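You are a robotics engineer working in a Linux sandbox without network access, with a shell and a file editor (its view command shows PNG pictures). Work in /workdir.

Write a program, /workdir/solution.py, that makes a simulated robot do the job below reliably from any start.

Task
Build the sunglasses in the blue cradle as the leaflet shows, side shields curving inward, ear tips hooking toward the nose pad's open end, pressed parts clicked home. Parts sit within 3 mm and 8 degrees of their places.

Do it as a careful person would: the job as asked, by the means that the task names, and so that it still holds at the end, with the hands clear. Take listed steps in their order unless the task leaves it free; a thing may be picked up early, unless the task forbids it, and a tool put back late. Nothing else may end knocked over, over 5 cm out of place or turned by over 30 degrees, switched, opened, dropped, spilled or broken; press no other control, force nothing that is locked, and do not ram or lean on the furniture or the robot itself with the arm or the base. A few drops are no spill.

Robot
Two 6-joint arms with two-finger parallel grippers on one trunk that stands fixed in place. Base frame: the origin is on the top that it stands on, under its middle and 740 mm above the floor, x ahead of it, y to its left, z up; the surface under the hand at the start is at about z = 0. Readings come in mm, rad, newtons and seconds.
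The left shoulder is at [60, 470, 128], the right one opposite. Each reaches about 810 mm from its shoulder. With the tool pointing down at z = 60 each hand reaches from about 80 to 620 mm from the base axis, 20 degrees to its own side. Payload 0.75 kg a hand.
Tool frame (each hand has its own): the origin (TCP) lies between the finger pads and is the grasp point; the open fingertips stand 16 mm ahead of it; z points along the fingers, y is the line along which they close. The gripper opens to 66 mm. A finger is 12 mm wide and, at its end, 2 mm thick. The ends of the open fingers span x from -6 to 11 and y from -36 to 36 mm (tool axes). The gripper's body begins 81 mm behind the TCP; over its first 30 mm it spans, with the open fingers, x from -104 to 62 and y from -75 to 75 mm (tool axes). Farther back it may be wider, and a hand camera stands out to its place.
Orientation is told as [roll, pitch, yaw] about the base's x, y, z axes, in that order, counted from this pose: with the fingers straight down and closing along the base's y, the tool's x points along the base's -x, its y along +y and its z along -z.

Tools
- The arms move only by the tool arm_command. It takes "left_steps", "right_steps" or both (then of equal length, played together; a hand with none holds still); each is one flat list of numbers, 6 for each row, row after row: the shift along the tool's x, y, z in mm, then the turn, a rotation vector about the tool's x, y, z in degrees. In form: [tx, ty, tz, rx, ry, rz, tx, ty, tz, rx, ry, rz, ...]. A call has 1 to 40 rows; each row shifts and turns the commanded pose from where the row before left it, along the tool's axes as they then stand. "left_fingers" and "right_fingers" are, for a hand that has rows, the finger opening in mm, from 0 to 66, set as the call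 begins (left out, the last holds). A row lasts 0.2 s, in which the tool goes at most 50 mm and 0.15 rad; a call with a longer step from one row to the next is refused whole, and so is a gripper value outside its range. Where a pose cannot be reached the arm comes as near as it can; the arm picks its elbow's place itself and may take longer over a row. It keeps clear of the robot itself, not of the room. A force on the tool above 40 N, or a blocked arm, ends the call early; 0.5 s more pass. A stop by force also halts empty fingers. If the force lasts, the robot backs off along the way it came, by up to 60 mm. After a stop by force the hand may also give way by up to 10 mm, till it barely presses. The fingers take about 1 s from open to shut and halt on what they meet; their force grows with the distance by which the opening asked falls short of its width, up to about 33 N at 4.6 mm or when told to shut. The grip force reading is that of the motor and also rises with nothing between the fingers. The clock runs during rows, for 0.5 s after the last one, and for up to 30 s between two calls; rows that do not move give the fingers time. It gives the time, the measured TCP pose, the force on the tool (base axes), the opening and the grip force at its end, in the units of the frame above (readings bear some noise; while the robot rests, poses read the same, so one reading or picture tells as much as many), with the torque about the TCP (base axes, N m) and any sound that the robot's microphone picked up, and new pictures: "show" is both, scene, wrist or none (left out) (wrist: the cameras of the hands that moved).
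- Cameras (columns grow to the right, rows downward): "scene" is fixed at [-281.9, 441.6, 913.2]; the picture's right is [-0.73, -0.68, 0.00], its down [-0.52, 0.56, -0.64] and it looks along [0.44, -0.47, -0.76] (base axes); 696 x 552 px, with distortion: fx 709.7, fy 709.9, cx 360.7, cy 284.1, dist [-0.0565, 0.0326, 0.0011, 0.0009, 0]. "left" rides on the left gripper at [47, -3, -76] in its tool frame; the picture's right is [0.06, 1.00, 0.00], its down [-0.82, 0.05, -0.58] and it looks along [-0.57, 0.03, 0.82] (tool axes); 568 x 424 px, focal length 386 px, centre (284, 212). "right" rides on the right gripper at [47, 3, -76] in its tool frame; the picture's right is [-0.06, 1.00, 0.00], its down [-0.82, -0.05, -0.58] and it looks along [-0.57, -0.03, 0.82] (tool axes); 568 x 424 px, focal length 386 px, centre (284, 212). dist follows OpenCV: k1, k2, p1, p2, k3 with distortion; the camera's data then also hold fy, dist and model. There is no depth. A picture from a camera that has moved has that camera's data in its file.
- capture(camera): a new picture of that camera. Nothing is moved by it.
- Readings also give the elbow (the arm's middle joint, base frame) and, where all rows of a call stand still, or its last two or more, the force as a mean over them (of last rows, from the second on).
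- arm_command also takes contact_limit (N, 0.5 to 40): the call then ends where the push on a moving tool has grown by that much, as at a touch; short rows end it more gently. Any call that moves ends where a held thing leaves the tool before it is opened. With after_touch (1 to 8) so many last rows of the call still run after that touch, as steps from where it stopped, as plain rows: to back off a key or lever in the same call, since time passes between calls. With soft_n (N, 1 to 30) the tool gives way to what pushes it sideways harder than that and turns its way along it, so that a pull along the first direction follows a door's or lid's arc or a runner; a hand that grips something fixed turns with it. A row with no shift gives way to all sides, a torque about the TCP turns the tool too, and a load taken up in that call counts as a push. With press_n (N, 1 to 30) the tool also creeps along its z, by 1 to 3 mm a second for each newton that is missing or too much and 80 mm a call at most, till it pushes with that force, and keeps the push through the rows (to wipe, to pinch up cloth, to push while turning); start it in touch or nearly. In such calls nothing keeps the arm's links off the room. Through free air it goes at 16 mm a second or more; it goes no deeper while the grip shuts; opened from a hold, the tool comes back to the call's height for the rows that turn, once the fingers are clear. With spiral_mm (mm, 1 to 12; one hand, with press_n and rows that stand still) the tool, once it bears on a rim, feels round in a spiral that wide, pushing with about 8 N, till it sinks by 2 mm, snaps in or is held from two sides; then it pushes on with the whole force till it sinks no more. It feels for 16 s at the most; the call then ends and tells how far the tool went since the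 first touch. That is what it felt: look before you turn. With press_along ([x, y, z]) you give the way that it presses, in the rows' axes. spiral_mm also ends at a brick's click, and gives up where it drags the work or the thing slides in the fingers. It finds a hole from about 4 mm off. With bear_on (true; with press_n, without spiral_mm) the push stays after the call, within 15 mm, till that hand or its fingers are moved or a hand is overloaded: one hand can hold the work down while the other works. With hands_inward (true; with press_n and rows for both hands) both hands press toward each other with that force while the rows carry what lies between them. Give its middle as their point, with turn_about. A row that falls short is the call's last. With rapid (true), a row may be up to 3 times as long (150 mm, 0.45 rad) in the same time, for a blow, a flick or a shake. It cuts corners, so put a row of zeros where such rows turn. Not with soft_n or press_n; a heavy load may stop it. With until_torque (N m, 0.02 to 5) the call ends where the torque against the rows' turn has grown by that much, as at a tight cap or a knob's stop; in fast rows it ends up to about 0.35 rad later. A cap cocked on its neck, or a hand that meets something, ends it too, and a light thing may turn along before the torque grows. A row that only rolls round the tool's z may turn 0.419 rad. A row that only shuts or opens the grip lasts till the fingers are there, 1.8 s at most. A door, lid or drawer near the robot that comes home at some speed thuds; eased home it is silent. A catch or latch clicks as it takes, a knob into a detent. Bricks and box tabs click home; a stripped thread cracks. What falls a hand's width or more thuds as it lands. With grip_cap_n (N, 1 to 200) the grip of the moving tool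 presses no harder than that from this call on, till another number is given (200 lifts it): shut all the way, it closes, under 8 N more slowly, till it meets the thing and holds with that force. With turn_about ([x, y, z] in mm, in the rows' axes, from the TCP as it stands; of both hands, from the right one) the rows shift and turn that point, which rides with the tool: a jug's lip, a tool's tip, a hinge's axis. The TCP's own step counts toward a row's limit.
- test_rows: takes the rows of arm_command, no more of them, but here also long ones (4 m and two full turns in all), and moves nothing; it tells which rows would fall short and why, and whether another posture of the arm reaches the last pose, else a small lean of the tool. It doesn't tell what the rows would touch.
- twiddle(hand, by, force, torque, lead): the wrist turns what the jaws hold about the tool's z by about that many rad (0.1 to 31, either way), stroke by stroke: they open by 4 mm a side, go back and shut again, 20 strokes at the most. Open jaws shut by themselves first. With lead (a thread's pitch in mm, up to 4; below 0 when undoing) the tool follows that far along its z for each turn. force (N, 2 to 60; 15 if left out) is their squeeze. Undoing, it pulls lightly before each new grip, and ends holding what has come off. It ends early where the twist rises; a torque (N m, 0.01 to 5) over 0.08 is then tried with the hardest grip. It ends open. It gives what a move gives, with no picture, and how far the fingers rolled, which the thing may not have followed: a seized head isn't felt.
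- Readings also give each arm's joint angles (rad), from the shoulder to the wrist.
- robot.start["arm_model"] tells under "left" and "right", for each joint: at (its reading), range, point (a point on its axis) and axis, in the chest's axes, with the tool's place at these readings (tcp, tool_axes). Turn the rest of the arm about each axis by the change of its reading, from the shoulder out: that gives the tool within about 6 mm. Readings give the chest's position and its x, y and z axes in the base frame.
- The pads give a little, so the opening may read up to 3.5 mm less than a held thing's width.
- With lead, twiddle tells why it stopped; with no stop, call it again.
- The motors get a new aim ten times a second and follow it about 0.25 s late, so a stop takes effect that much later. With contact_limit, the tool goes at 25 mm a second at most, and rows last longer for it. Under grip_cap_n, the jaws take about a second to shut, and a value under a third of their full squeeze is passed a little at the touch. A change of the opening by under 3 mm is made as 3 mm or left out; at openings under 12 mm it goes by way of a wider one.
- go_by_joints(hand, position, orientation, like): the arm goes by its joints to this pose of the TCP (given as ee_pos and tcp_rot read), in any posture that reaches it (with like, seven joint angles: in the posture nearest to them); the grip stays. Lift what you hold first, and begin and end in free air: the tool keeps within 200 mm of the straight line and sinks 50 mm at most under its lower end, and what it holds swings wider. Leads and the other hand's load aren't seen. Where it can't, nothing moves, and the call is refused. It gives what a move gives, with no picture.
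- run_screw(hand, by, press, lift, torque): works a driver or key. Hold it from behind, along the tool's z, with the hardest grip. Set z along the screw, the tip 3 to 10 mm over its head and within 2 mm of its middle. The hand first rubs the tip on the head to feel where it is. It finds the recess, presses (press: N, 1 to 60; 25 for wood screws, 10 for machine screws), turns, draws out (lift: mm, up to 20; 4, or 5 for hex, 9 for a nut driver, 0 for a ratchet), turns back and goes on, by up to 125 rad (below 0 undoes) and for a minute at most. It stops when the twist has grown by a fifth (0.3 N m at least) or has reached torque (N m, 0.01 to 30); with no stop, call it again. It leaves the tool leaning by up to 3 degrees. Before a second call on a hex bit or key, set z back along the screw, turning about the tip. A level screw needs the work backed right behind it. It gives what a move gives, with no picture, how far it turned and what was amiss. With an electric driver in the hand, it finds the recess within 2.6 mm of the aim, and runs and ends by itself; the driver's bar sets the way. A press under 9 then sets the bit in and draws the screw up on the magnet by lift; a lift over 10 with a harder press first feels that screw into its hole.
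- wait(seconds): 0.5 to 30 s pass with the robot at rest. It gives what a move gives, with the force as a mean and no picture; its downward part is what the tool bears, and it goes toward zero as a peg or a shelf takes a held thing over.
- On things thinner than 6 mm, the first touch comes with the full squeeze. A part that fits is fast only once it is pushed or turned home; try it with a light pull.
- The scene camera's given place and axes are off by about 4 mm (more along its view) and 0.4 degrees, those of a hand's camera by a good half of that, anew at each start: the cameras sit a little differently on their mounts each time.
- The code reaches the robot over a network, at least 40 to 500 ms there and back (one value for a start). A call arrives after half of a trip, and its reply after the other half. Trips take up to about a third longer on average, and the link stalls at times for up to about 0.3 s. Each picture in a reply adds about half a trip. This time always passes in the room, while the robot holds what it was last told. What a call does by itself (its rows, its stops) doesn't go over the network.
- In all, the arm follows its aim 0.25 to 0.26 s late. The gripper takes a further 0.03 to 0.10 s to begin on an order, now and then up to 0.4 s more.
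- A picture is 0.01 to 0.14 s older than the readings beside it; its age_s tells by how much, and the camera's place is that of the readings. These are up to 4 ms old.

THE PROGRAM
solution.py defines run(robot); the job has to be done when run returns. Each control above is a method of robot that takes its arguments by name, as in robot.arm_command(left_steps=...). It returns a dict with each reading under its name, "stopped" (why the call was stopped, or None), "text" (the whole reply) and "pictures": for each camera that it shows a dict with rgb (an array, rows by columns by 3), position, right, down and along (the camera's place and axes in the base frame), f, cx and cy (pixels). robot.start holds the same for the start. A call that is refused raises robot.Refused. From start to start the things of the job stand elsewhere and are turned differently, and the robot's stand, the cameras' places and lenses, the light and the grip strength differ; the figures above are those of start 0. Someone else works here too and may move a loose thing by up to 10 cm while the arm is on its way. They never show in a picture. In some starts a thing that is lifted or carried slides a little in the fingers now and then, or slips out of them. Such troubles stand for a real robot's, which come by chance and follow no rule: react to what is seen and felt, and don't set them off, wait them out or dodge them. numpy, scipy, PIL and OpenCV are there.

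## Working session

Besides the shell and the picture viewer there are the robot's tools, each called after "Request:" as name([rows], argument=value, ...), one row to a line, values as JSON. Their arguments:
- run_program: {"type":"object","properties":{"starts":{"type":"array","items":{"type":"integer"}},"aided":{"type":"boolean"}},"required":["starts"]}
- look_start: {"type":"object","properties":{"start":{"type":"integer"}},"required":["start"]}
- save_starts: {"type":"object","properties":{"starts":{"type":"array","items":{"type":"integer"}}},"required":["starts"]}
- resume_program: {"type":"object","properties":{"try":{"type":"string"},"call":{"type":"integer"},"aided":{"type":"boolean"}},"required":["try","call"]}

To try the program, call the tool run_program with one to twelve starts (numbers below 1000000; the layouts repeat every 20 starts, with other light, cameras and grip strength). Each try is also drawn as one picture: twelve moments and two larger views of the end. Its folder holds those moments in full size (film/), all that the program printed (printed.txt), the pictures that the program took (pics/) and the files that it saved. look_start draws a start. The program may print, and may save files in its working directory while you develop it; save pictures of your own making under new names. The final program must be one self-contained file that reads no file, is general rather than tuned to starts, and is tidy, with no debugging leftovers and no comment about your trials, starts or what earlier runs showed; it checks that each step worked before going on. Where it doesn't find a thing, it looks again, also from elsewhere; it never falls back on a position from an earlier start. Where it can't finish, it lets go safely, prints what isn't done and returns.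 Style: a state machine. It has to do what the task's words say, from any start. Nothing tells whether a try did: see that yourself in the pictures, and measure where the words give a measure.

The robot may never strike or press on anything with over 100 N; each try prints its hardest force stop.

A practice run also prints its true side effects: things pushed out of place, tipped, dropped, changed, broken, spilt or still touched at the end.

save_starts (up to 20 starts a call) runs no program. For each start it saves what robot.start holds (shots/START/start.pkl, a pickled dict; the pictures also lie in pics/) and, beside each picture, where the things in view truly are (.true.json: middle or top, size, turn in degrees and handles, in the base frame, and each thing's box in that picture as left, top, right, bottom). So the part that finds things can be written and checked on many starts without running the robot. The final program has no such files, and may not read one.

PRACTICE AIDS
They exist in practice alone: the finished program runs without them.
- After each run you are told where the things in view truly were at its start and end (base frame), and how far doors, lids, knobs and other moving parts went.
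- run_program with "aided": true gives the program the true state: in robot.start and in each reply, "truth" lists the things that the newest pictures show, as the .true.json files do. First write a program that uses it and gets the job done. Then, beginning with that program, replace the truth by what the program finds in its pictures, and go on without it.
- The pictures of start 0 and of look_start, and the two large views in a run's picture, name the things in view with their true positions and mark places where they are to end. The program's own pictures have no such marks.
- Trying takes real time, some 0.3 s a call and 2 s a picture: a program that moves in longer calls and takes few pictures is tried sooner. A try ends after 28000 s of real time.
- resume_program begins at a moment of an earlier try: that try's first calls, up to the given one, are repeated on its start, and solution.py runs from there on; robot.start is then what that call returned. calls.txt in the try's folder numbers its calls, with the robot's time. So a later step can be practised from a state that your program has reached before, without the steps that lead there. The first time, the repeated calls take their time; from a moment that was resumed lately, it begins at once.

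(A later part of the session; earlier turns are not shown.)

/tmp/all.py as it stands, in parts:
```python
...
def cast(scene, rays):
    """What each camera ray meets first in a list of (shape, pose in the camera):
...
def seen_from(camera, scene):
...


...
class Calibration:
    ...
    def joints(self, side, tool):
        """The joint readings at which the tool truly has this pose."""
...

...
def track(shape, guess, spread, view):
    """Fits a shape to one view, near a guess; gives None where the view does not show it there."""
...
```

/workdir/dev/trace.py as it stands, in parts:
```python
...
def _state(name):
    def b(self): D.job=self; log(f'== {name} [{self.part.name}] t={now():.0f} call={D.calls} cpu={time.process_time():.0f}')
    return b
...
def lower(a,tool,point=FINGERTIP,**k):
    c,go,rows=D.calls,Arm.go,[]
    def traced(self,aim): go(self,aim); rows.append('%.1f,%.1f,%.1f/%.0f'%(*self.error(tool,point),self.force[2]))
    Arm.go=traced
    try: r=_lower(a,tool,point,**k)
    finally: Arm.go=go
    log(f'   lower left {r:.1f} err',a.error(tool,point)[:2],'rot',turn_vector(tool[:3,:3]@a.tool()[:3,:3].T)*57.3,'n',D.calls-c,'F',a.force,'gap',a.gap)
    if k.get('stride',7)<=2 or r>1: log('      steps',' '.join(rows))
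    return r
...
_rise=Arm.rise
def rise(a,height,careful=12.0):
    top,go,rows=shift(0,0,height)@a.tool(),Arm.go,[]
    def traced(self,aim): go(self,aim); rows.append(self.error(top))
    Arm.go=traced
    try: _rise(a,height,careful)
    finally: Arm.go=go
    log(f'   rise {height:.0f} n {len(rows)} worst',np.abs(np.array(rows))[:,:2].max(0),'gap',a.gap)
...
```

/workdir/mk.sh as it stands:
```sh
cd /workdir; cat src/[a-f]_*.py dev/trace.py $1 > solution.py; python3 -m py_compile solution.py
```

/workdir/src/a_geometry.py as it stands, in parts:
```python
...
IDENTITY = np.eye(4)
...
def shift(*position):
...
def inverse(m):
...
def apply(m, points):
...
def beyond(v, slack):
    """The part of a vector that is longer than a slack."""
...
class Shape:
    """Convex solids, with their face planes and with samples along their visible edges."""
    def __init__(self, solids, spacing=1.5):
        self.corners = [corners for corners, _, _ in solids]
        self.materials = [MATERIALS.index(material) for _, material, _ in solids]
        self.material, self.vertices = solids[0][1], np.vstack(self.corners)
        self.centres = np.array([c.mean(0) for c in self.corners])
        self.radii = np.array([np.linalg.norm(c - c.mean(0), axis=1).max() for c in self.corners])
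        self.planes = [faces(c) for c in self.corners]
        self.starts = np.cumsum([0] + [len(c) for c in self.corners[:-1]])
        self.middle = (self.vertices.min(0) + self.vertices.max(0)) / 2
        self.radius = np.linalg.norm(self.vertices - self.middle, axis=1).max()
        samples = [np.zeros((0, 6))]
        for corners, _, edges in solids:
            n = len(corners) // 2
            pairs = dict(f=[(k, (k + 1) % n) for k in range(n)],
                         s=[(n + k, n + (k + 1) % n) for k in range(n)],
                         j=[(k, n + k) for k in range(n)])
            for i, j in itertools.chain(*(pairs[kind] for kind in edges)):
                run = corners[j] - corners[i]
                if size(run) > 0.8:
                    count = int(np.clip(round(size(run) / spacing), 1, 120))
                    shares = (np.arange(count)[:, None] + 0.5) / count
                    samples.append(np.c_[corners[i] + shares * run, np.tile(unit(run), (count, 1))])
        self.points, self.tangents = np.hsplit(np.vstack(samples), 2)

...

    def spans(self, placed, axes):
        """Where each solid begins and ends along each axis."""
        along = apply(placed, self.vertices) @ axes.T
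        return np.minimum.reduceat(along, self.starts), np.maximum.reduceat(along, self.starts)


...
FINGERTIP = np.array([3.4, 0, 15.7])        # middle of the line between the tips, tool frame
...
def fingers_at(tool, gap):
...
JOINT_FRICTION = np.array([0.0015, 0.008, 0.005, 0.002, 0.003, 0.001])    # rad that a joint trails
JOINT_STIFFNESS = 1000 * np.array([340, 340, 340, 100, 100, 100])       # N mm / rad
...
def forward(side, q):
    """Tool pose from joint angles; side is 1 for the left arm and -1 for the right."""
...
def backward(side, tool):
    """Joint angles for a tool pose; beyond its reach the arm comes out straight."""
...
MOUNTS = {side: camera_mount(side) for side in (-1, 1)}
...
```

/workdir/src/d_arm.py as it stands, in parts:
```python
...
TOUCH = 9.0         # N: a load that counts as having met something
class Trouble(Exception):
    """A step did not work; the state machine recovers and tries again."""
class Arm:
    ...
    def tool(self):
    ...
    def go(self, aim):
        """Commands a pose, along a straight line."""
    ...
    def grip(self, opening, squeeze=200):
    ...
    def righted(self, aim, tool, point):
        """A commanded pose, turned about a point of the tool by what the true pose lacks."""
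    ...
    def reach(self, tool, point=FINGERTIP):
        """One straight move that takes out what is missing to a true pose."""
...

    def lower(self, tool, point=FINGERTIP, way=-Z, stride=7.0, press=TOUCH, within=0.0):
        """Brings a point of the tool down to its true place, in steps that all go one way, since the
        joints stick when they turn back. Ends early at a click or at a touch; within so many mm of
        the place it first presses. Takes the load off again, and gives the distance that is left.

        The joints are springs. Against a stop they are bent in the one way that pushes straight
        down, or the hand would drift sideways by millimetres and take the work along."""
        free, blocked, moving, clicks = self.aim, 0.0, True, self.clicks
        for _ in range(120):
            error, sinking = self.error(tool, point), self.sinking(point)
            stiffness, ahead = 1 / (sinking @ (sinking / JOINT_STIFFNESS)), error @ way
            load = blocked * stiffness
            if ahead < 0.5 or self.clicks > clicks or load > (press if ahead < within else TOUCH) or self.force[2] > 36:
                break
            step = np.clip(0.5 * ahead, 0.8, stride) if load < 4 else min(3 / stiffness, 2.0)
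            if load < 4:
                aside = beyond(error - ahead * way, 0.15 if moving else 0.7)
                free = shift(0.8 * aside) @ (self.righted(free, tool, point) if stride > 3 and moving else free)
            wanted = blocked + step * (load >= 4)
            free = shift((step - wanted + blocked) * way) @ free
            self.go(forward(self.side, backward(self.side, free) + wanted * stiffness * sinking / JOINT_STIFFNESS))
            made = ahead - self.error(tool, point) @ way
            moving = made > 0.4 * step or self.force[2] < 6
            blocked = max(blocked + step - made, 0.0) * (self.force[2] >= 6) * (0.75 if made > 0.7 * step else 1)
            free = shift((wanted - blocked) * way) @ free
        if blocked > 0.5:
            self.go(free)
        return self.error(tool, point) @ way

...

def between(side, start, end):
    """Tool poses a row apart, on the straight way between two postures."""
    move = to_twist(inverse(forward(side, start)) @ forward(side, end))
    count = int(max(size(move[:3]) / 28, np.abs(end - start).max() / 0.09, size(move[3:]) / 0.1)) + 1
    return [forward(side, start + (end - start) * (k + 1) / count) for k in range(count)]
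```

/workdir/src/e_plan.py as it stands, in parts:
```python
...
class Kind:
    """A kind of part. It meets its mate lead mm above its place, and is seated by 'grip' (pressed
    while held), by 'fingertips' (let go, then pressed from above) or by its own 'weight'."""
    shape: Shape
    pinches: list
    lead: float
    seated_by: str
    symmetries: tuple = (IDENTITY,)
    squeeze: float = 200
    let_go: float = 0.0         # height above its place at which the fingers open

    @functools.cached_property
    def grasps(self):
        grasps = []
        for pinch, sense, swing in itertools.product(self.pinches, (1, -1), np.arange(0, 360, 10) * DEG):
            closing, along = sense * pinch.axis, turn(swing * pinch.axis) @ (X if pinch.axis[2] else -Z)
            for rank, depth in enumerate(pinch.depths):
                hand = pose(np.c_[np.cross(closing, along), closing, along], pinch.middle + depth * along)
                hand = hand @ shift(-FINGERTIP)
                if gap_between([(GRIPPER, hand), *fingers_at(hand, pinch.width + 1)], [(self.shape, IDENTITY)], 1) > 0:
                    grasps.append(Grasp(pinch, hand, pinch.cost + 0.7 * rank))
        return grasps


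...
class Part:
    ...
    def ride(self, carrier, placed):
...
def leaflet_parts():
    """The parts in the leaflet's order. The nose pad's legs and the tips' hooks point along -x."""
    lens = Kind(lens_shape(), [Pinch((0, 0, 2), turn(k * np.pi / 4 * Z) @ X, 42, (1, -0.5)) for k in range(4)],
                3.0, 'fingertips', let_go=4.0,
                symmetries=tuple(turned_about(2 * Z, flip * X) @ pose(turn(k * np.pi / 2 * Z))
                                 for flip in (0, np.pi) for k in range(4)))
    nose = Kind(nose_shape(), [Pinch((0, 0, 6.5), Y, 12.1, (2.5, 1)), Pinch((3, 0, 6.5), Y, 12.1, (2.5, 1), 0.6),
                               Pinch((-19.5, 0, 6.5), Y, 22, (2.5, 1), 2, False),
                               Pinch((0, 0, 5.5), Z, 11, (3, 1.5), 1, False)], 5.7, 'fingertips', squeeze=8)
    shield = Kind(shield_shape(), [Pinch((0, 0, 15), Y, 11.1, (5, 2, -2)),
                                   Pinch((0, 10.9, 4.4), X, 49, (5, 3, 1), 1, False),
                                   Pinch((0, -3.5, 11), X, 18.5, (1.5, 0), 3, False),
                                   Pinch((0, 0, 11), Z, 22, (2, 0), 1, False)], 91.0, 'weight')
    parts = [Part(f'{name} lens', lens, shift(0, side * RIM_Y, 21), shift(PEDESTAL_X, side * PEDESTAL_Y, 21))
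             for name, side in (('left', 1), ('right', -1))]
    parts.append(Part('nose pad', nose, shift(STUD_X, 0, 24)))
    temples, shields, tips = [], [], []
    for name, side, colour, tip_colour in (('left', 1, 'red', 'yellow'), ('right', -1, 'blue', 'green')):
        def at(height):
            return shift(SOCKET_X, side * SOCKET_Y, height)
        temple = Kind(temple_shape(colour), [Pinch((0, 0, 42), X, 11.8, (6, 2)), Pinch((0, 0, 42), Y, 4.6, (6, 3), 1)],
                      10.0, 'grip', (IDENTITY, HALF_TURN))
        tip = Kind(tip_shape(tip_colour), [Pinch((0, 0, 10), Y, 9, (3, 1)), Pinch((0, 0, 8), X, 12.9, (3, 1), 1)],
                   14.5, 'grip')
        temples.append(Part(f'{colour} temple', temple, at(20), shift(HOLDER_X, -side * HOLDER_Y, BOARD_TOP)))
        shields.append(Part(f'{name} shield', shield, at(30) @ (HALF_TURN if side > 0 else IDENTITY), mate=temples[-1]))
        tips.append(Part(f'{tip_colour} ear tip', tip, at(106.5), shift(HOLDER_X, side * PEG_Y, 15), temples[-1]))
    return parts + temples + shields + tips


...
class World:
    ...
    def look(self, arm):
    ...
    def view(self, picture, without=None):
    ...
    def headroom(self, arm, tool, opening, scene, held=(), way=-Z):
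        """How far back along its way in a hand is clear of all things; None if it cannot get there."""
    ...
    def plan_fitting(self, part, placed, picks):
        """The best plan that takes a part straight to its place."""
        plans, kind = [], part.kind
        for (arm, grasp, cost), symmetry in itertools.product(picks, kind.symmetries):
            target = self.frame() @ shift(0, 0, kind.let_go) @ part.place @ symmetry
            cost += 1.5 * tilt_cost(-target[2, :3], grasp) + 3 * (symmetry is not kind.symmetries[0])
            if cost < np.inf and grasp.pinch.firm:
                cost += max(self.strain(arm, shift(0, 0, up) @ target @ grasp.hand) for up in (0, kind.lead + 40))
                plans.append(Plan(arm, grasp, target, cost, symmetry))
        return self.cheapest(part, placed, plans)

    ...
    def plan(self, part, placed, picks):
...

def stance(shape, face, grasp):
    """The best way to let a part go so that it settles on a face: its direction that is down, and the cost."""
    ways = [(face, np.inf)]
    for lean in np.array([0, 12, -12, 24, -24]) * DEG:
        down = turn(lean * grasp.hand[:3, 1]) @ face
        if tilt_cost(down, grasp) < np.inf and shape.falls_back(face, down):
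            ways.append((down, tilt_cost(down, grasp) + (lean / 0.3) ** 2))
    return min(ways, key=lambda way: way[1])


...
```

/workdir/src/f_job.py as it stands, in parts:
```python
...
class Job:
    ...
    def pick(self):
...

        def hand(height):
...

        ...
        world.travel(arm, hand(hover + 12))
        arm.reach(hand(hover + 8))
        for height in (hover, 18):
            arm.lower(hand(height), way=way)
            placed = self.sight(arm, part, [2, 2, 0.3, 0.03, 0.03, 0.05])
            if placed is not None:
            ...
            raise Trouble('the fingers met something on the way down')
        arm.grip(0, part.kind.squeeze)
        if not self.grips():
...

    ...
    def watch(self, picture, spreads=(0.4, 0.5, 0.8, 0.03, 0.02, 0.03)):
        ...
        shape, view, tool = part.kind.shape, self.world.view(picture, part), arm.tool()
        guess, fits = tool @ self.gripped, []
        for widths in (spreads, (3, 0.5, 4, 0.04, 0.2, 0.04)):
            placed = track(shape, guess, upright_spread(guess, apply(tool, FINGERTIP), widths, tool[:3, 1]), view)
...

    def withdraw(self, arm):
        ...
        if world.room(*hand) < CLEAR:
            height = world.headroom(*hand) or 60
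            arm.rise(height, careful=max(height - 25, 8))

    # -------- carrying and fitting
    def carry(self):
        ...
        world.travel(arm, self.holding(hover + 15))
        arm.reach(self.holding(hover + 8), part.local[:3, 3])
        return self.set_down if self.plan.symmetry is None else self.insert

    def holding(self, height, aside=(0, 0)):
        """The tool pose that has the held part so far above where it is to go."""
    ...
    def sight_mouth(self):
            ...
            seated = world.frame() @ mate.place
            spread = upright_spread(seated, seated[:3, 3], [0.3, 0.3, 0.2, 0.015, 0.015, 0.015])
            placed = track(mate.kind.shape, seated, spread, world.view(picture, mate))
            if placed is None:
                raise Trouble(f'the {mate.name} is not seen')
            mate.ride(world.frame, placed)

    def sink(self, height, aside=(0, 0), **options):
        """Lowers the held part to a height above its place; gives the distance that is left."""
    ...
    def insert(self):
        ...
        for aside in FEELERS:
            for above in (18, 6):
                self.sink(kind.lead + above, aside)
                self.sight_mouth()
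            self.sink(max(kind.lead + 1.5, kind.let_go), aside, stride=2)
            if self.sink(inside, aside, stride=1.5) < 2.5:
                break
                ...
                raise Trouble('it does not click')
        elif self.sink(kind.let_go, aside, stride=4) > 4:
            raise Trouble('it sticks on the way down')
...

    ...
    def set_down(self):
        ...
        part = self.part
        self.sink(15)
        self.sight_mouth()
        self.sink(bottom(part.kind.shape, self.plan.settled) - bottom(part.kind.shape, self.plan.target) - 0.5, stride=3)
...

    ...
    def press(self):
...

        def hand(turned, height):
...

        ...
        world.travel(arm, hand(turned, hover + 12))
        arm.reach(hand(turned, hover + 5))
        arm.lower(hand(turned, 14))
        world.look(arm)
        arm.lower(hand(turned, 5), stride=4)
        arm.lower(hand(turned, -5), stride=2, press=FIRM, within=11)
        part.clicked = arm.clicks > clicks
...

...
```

View /tmp/m.jpg

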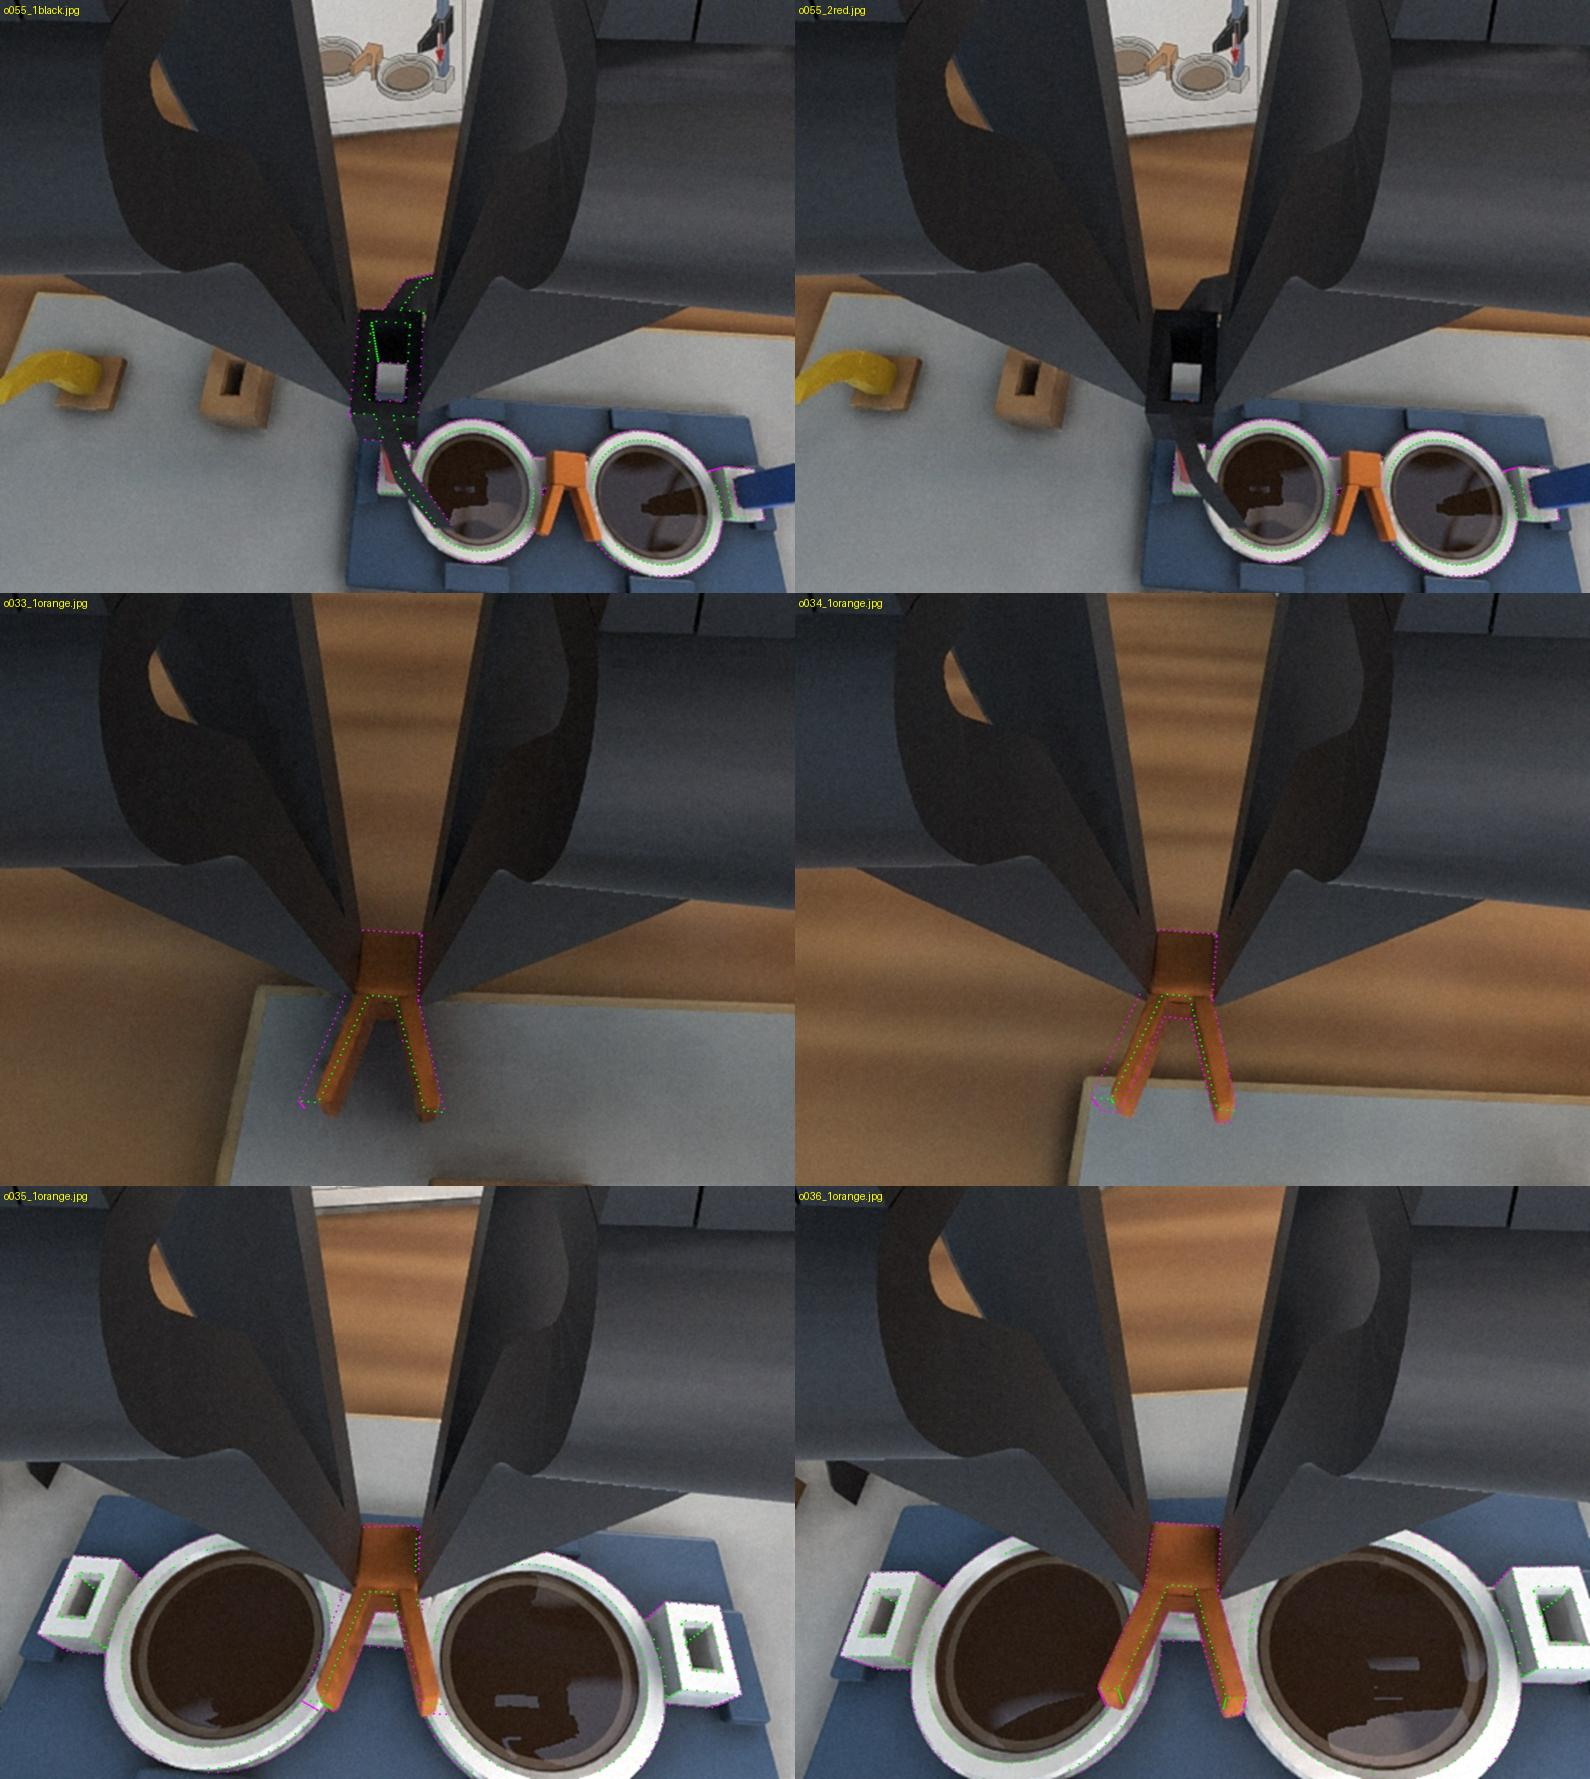

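```bash
cd /workdir/runs/030_start0; ls -l --time-style=full-iso ../029_start22/{solution.py,log.txt,film.png} solution.py log.txt film.png o015_1brown.jpg o031_1orange.jpg| cut -c30-; python3 ../../dev/mont.py /tmp/m.jpg 2 0.75 0 o039_1red.jpg o040_1red.jpg o041_1red.jpg o044_1red.jpg o047_1blue.jpg o050_1blue.jpg
```

```text
778 1970-01-01 00:00:00.000000000 +0000 ../029_start22/film.png
404 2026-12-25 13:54:06.206180831 +0000 ../029_start22/log.txt
778 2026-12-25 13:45:39.926695562 +0000 ../029_start22/solution.py
398 1970-01-01 00:00:00.000000000 +0000 film.png
240 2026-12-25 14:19:33.135030385 +0000 log.txt
715 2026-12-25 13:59:41.766678812 +0000 o015_1brown.jpg
448 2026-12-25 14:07:16.563676518 +0000 o031_1orange.jpg
871 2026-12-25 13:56:39.489493010 +0000 solution.py
```

View /tmp/m.jpg

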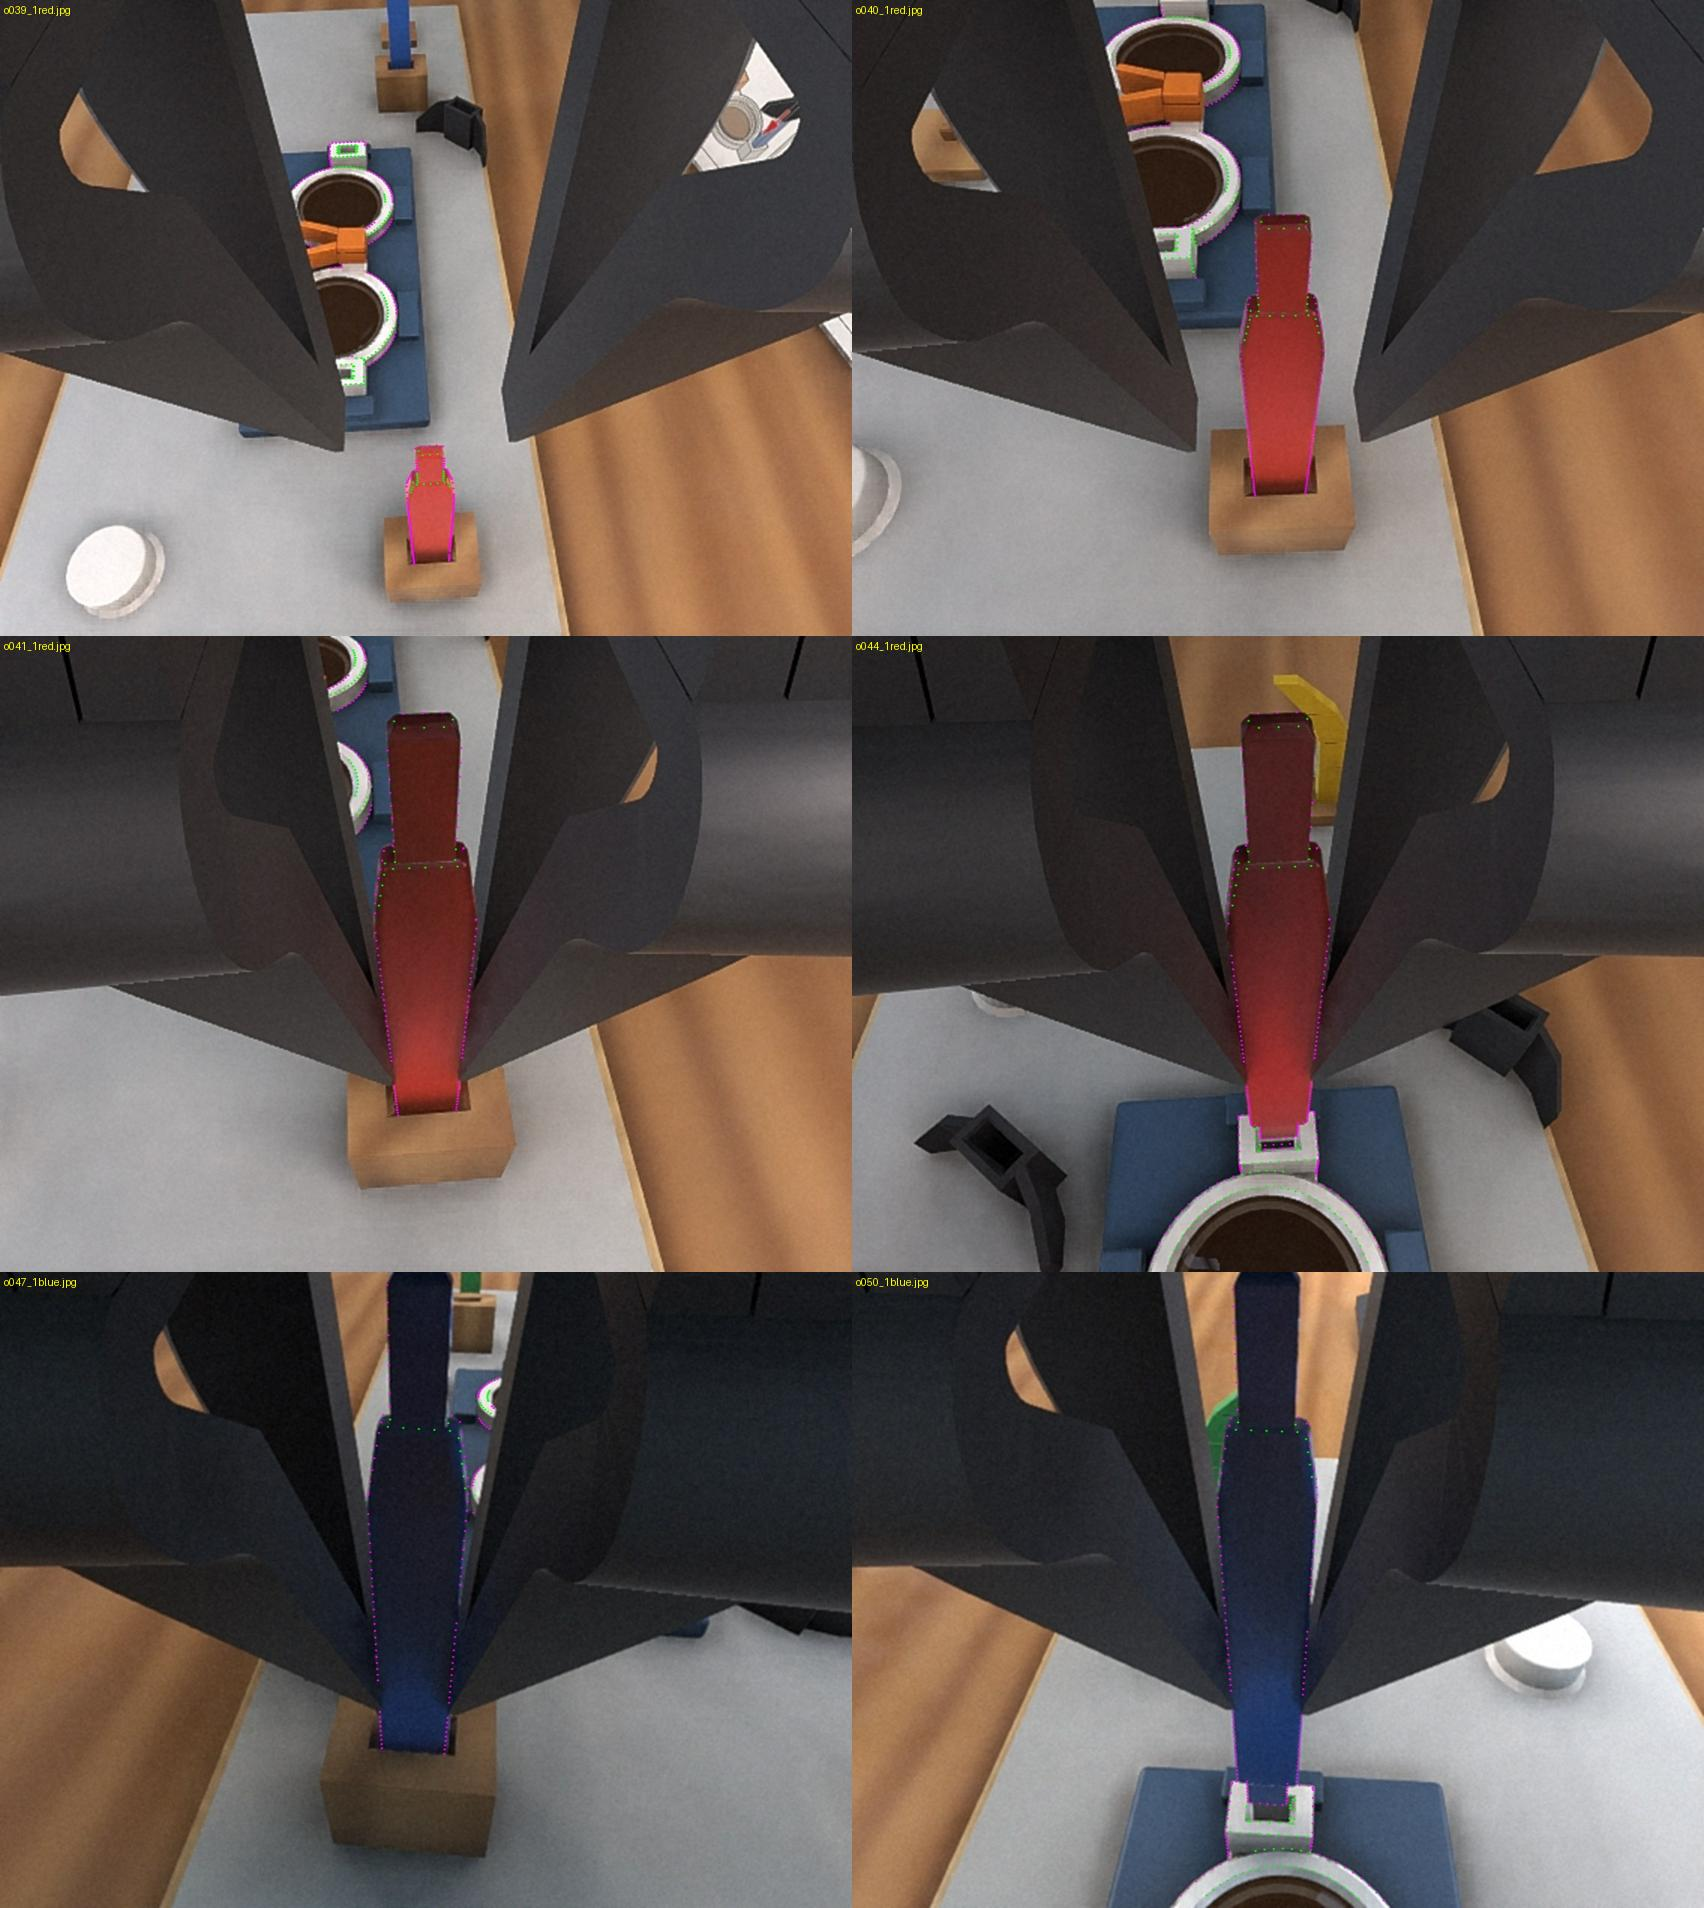

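```bash
cd /workdir && cat > dev/sub.py <<'E'
def sub(p,a,b):
    p='/workdir/'+p if not p.startswith('/') else p
    s=open(p).read(); assert s.count(a)==1,(p,a,s.count(a)); open(p,'w').write(s.replace(a,b))
def cut(p,a,z,b):
    p='/workdir/'+p; s=open(p).read(); i=s.index(a); j=s.index(z,i) if z else len(s); open(p,'w').write(s[:i]+b+s[j:])
A,B,C,D,E,F=('src/'+n+'.py' for n in 'a_geometry b_vision c_fit d_arm e_plan f_job'.split())
E
PYTHONPATH=dev python3 - <<'EOF'
from sub import *
sub(A,"        self.corners = [corners for corners, _, _ in solids]\n","        self.solids, self.corners = solids, [corners for corners, _, _ in solids]\n")
sub(A,'''    def spans(self, placed, axes):''','''    def squashed(self, middle, axis, share):
        """The shape with only this share of its width along an axis."""
        return Shape([(c - (1 - share) * np.outer((c - middle) @ axis, axis), *rest) for c, *rest in self.solids], 1.0)

    def spans(self, placed, axes):''')
cut(D,'    def lower(self','def between(','''    def lower(self, tool, point=FINGERTIP, way=-Z, stride=12.0, near=0.5, press=TOUCH, within=0.0):
        """Brings a point of the tool down near its true place, in steps that all go one way, since the
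        joints stick when they turn back. Ends early at a click or at a touch; within so many mm of
        the place it first presses. Takes the load off again, and gives the distance that is left.

        The joints are springs. Against a stop they are bent in the one way that pushes straight
        down, or the hand would drift sideways by millimetres and take the work along."""
        free, blocked, moving, clicks = self.aim, 0.0, True, self.clicks
        for _ in range(120):
            error, sinking = self.error(tool, point), self.sinking(point)
            stiffness, ahead = 1 / (sinking @ (sinking / JOINT_STIFFNESS)), error @ way
            load, pressing = blocked * stiffness, ahead < within
            if ahead < near or self.clicks > clicks or load > (press if pressing else TOUCH) or self.force[2] > 36:
                break
            pushing = load > (1 if pressing else 4)
            step = min(4 / stiffness, 3.0) if pushing else np.clip(0.6 * ahead, 1.0 + 0.5 * near, stride)
            if not pushing:
                aside = beyond(error - ahead * way, 0.15 if moving else 0.7)
                free = shift(0.8 * aside) @ (self.righted(free, tool, point) if stride > 3 and moving else free)
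            wanted = blocked + step * pushing
            free = shift((step - wanted + blocked) * way) @ free
            self.go(forward(self.side, backward(self.side, free) + wanted * stiffness * sinking / JOINT_STIFFNESS))
            made = ahead - self.error(tool, point) @ way
            moving = made > 0.4 * step or self.force[2] < 6
            blocked = max(blocked + step - made, 0.0) * (self.force[2] >= 6) * (0.75 if made > 0.7 * step else 1)
            free = shift((wanted - blocked) * way) @ free
        if blocked > 0.5:
            self.go(free)
        return self.error(tool, point) @ way

    def rise(self, height):
        """Goes straight up, in small steps at first."""
        top = shift(0, 0, height) @ self.tool()
        turned = self.calibration.joints(self.side, top) - backward(self.side, self.reading)
        self.go(forward(self.side, backward(self.side, self.aim) + 2 * JOINT_FRICTION * np.tanh(turned / 0.01)))
        for _ in range(30):
            error = self.error(top)
            if error[2] < 4:
                break
            self.go(shift(*(0.7 * error[:2]), min(error[2] + 2, 4 + 0.8 * abs(height - error[2]), 17)) @ self.aim)


''')
sub(E,'''            if cost < np.inf and grasp.pinch.firm:
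''','''            if cost < np.inf and grasp.pinch.firm:
                cost += 3 * blindness(kind.shape, grasp) if part.mate else 0
''')
sub(E,'''def stance(shape''','''def blindness(shape, grasp):
    """How much of the space just under a held part the hand's camera cannot see."""
    camera = grasp.hand @ MOUNTS[1]
    points = apply(inverse(camera), [(0, 0, -depth) for depth in (5, 9, 14, 20, 28)])
    scene = seen_from(camera, [(shape, IDENTITY), *fingers_at(grasp.hand, grasp.pinch.width)])
    return (cast(scene, points / points[:, 2:])[0] < points[:, 2]).mean()


def stance(shape''')
sub(F,'''        arm.reach(hand(hover + 8))
        for height in (hover, 18):
            arm.lower(hand(height), way=way)
''','''        arm.reach(hand(hover))
        for height in (hover, 16):
            arm.lower(hand(height), way=way, near=4)
''')
sub(F,'''        guess, fits = tool @ self.gripped, []
''','''        guess, fits, pinch = tool @ self.gripped, [], self.plan.grasp.pinch
        if part.kind.soft:
            shape = shape.squashed(pinch.middle, pinch.axis, min(arm.gap / pinch.width, 1))
''')
sub(F,'''            height = world.headroom(*hand) or 60
            arm.rise(height, careful=max(height - 25, 8))
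''','''            arm.rise(world.headroom(*hand) or 60)
''')
sub(F,"arm.grip(0, part.kind.squeeze)","arm.grip(0, 8 if part.kind.soft else 200)")
sub(E,"    squeeze: float = 200\n","    soft: bool = False\n")
sub(E,"squeeze=8)","soft=True)")
sub(F,"arm.reach(self.holding(hover + 8), part.local[:3, 3])","arm.reach(self.holding(hover), part.local[:3, 3])")
sub(F,'''[0.3, 0.3, 0.2, 0.015, 0.015, 0.015])
            placed = track(mate.kind.shape, seated, spread, world.view(picture, mate))
            if placed is None:
                raise Trouble(f'the {mate.name} is not seen')
            mate.ride(world.frame, placed)
''','''[0.3, 0.3, 0.2, 0.01, 0.01, 0.015])
            placed = track(mate.kind.shape, seated, spread, world.view(picture, mate))
            mate.ride(world.frame, seated if placed is None else placed)
''')
sub(F,'''            for above in (18, 6):
                self.sink(kind.lead + above, aside)
''','''            for above, near in ((16, 4), (5, 1.5)):
                self.sink(kind.lead + above, aside, near=near)
''')
sub(F,"self.sink(inside, aside, stride=1.5) < 2.5","self.sink(inside, aside, stride=2) < 2.5")
sub(F,"elif self.sink(kind.let_go, aside, stride=4) > 4:","elif self.sink(kind.let_go, aside, stride=8, near=1) > 4:")
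sub(F,"        self.sink(15)\n","        self.sink(14, near=4)\n")
sub(F,'''        arm.reach(hand(turned, hover + 5))
        arm.lower(hand(turned, 14))
        world.look(arm)
        arm.lower(hand(turned, 5), stride=4)
''','''        arm.reach(hand(turned, hover))
        arm.lower(hand(turned, 12), near=4)
        world.look(arm)
        arm.lower(hand(turned, 4), stride=5, near=1.5)
''')
sub('dev/trace.py',"def rise(a,height,careful=12.0):","def rise(a,height):")
sub('dev/trace.py',"_rise(a,height,careful)","_rise(a,height)")
sub('dev/trace.py',"k.get('stride',7)<=2 or r>1","k.get('stride',7)<=2 or r>k.get('near',.5)+.5")
sub('dev/trace.py',"cpu={time.process_time():.0f}')","cpu={time.process_time():.0f} wall={time.strftime(\"%H:%M:%S\")}')")
EOF
sh mk.sh
```

```text
(no output)
```

Request:
run_program(starts=[0,21,23,24], aided=true)

```text
start 0: the program ran to its end; ended at 877 s after 621 calls; force stops 0; side effects: none; picture: runs/031_start0/film.png
truly, at the start (base frame, mm): black side shield middle [132.0, 35.0, 20.0], turned 50.0 degrees; black side shield middle [261.0, 64.0, 20.0], turned 47.0 degrees; brown lens middle [120.0, 100.0, 23.0], turned -90.0 degrees; red temple arm middle [230.0, -163.0, 59.0], turned -90.0 degrees; yellow ear tip middle [222.0, 175.0, 39.0], turned -90.0 degrees; brown lens middle [120.0, -160.0, 23.0], turned -90.0 degrees; blue temple arm middle [230.0, 107.0, 59.0], turned -90.0 degrees; green ear tip middle [222.0, -235.0, 39.0], turned -90.0 degrees; orange nose pad middle [265.0, 193.0, 14.0], turned -91.0 degrees; white frame front middle [195.0, -30.0, 24.0], turned -90.0 degrees; sunglasses board middle [175.0, -30.0, 17.0], turned -90.0 degrees; sunglasses leaflet middle [514.0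, -69.0, 133.0], turned -79.0 degrees
truly, at the end (base frame, mm): black side shield middle [200.0, -91.0, 41.0], turned -91.0 degrees; black side shield middle [200.0, 34.0, 41.0], turned 90.0 degrees; brown lens middle [196.0, 5.0, 23.0], turned -91.0 degrees; red temple arm middle [200.0, 37.0, 71.0], turned -91.0 degrees; yellow ear tip middle [191.0, 37.0, 130.0], turned -89.0 degrees; brown lens middle [195.0, -63.0, 23.0], turned -92.0 degrees; blue temple arm middle [199.0, -95.0, 71.0], turned -90.0 degrees; green ear tip middle [191.0, -95.0, 130.0], turned -90.0 degrees; orange nose pad middle [194.0, -29.0, 30.0], turned -89.0 degrees; white frame front middle [196.0, -29.0, 24.0], turned -90.0 degrees; sunglasses leaflet middle [514.0, -69.0, 133.0], turned -79.0 degrees; sunglasses board middle [175.0, -29.0, 17.0], turned -90.0 degrees
The sunglasses are built.

start 21: the program ran to its end; ended at 994 s after 612 calls; force stops 0; side effects: none; picture: runs/031_start21/film.png
truly, at the start (base frame, mm): black side shield middle [263.0, -40.0, 20.0], turned 22.0 degrees; black side shield middle [103.0, -93.0, 20.0], turned 42.0 degrees; red temple arm middle [230.0, -163.0, 59.0], turned -90.0 degrees; yellow ear tip middle [222.0, 175.0, 39.0], turned -90.0 degrees; brown lens middle [120.0, -160.0, 23.0], turned -90.0 degrees; blue temple arm middle [230.0, 107.0, 59.0], turned -90.0 degrees; green ear tip middle [222.0, -235.0, 39.0], turned -90.0 degrees; orange nose pad middle [75.0, 155.0, 14.0], turned -133.0 degrees; white frame front middle [195.0, -30.0, 24.0], turned -90.0 degrees; sunglasses board middle [175.0, -30.0, 17.0], turned -90.0 degrees; sunglasses leaflet middle [474.0, -151.0, 133.0], turned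 -106.0 degrees
truly, at the end (base frame, mm): black side shield middle [199.0, 34.0, 41.0], turned 90.0 degrees; black side shield middle [199.0, -92.0, 41.0], turned -90.0 degrees; brown lens middle [195.0, 5.0, 23.0], turned -90.0 degrees; red temple arm middle [199.0, 37.0, 71.0], turned -90.0 degrees; yellow ear tip middle [191.0, 37.0, 130.0], turned -90.0 degrees; brown lens middle [195.0, -63.0, 23.0], turned -90.0 degrees; blue temple arm middle [199.0, -95.0, 71.0], turned -89.0 degrees; green ear tip middle [190.0, -95.0, 130.0], turned -90.0 degrees; orange nose pad middle [193.0, -29.0, 30.0], turned -89.0 degrees; sunglasses leaflet middle [474.0, -151.0, 133.0], turned -106.0 degrees; white frame front middle [195.0, -29.0, 24.0], turned -90.0 degrees; sunglasses board middle [174.0, -30.0, 17.0], turned -90.0 degrees
The sunglasses are built.

start 23: the program ran to its end; ended at 819 s after 665 calls; force stops 0; side effects: none; picture: runs/031_start23/film.png
truly, at the start (base frame, mm): black side shield middle [218.0, 212.0, 20.0], turned 101.0 degrees; black side shield middle [197.0, -152.0, 20.0], turned 14.0 degrees; brown lens middle [120.0, 100.0, 23.0], turned -90.0 degrees; red temple arm middle [230.0, -163.0, 59.0], turned -90.0 degrees; yellow ear tip middle [222.0, 175.0, 39.0], turned -90.0 degrees; brown lens middle [120.0, -160.0, 23.0], turned -90.0 degrees; blue temple arm middle [230.0, 107.0, 59.0], turned -90.0 degrees; green ear tip middle [222.0, -235.0, 39.0], turned -90.0 degrees; orange nose pad middle [281.0, 91.0, 12.0], turned 101.0 degrees
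truly, at the end (base frame, mm): black side shield middle [200.0, 34.0, 41.0], turned 89.0 degrees; black side shield middle [198.0, -92.0, 41.0], turned -91.0 degrees; brown lens middle [195.0, 5.0, 23.0], turned -89.0 degrees; red temple arm middle [199.0, 37.0, 71.0], turned -92.0 degrees; yellow ear tip middle [191.0, 37.0, 130.0], turned -90.0 degrees; brown lens middle [194.0, -63.0, 23.0], turned -89.0 degrees; blue temple arm middle [198.0, -95.0, 71.0], turned -92.0 degrees; green ear tip middle [190.0, -95.0, 130.0], turned -90.0 degrees; orange nose pad middle [193.0, -29.0, 30.0], turned -91.0 degrees; white frame front middle [195.0, -29.0, 24.0], turned -91.0 degrees; sunglasses leaflet middle [476.0, 63.0, 133.0], turned -75.0 degrees; sunglasses board middle [175.0, -29.0, 17.0], turned -90.0 degrees
right shield: it sticks on the way down
The sunglasses are built.

start 24: the program ran to its end; ended at 851 s after 630 calls; force stops 0; side effects: none; picture: runs/031_start24/film.png
truly, at the start (base frame, mm): black side shield middle [260.0, 68.0, 20.0], turned -113.0 degrees; black side shield middle [271.0, -106.0, 20.0], turned -52.0 degrees; brown lens middle [120.0, 100.0, 23.0], turned -90.0 degrees; red temple arm middle [230.0, -163.0, 59.0], turned -90.0 degrees; yellow ear tip middle [222.0, 175.0, 39.0], turned -90.0 degrees; brown lens middle [120.0, -160.0, 23.0], turned -90.0 degrees; blue temple arm middle [230.0, 107.0, 59.0], turned -90.0 degrees; green ear tip middle [222.0, -235.0, 39.0], turned -90.0 degrees; orange nose pad middle [88.0, -110.0, 14.0], turned -92.0 degrees; white frame front middle [195.0, -30.0, 24.0], turned -90.0 degrees; sunglasses board middle [175.0, -30.0, 17.0], turned -90.0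 degrees; sunglasses leaflet middle [498.0, 20.0, 133.0], turned -103.0 degrees
truly, at the end (base frame, mm): black side shield middle [198.0, 34.0, 41.0], turned 91.0 degrees; black side shield middle [200.0, -92.0, 41.0], turned -89.0 degrees; brown lens middle [194.0, 5.0, 23.0], turned -89.0 degrees; red temple arm middle [198.0, 37.0, 71.0], turned -89.0 degrees; yellow ear tip middle [189.0, 37.0, 130.0], turned -89.0 degrees; brown lens middle [195.0, -63.0, 23.0], turned -97.0 degrees; blue temple arm middle [200.0, -95.0, 71.0], turned -90.0 degrees; green ear tip middle [192.0, -95.0, 130.0], turned -92.0 degrees; orange nose pad middle [193.0, -29.0, 30.0], turned -89.0 degrees; white frame front middle [195.0, -29.0, 24.0], turned -89.0 degrees; sunglasses board middle [175.0, -29.0, 17.0], turned -90.0 degrees
The sunglasses are built.
```

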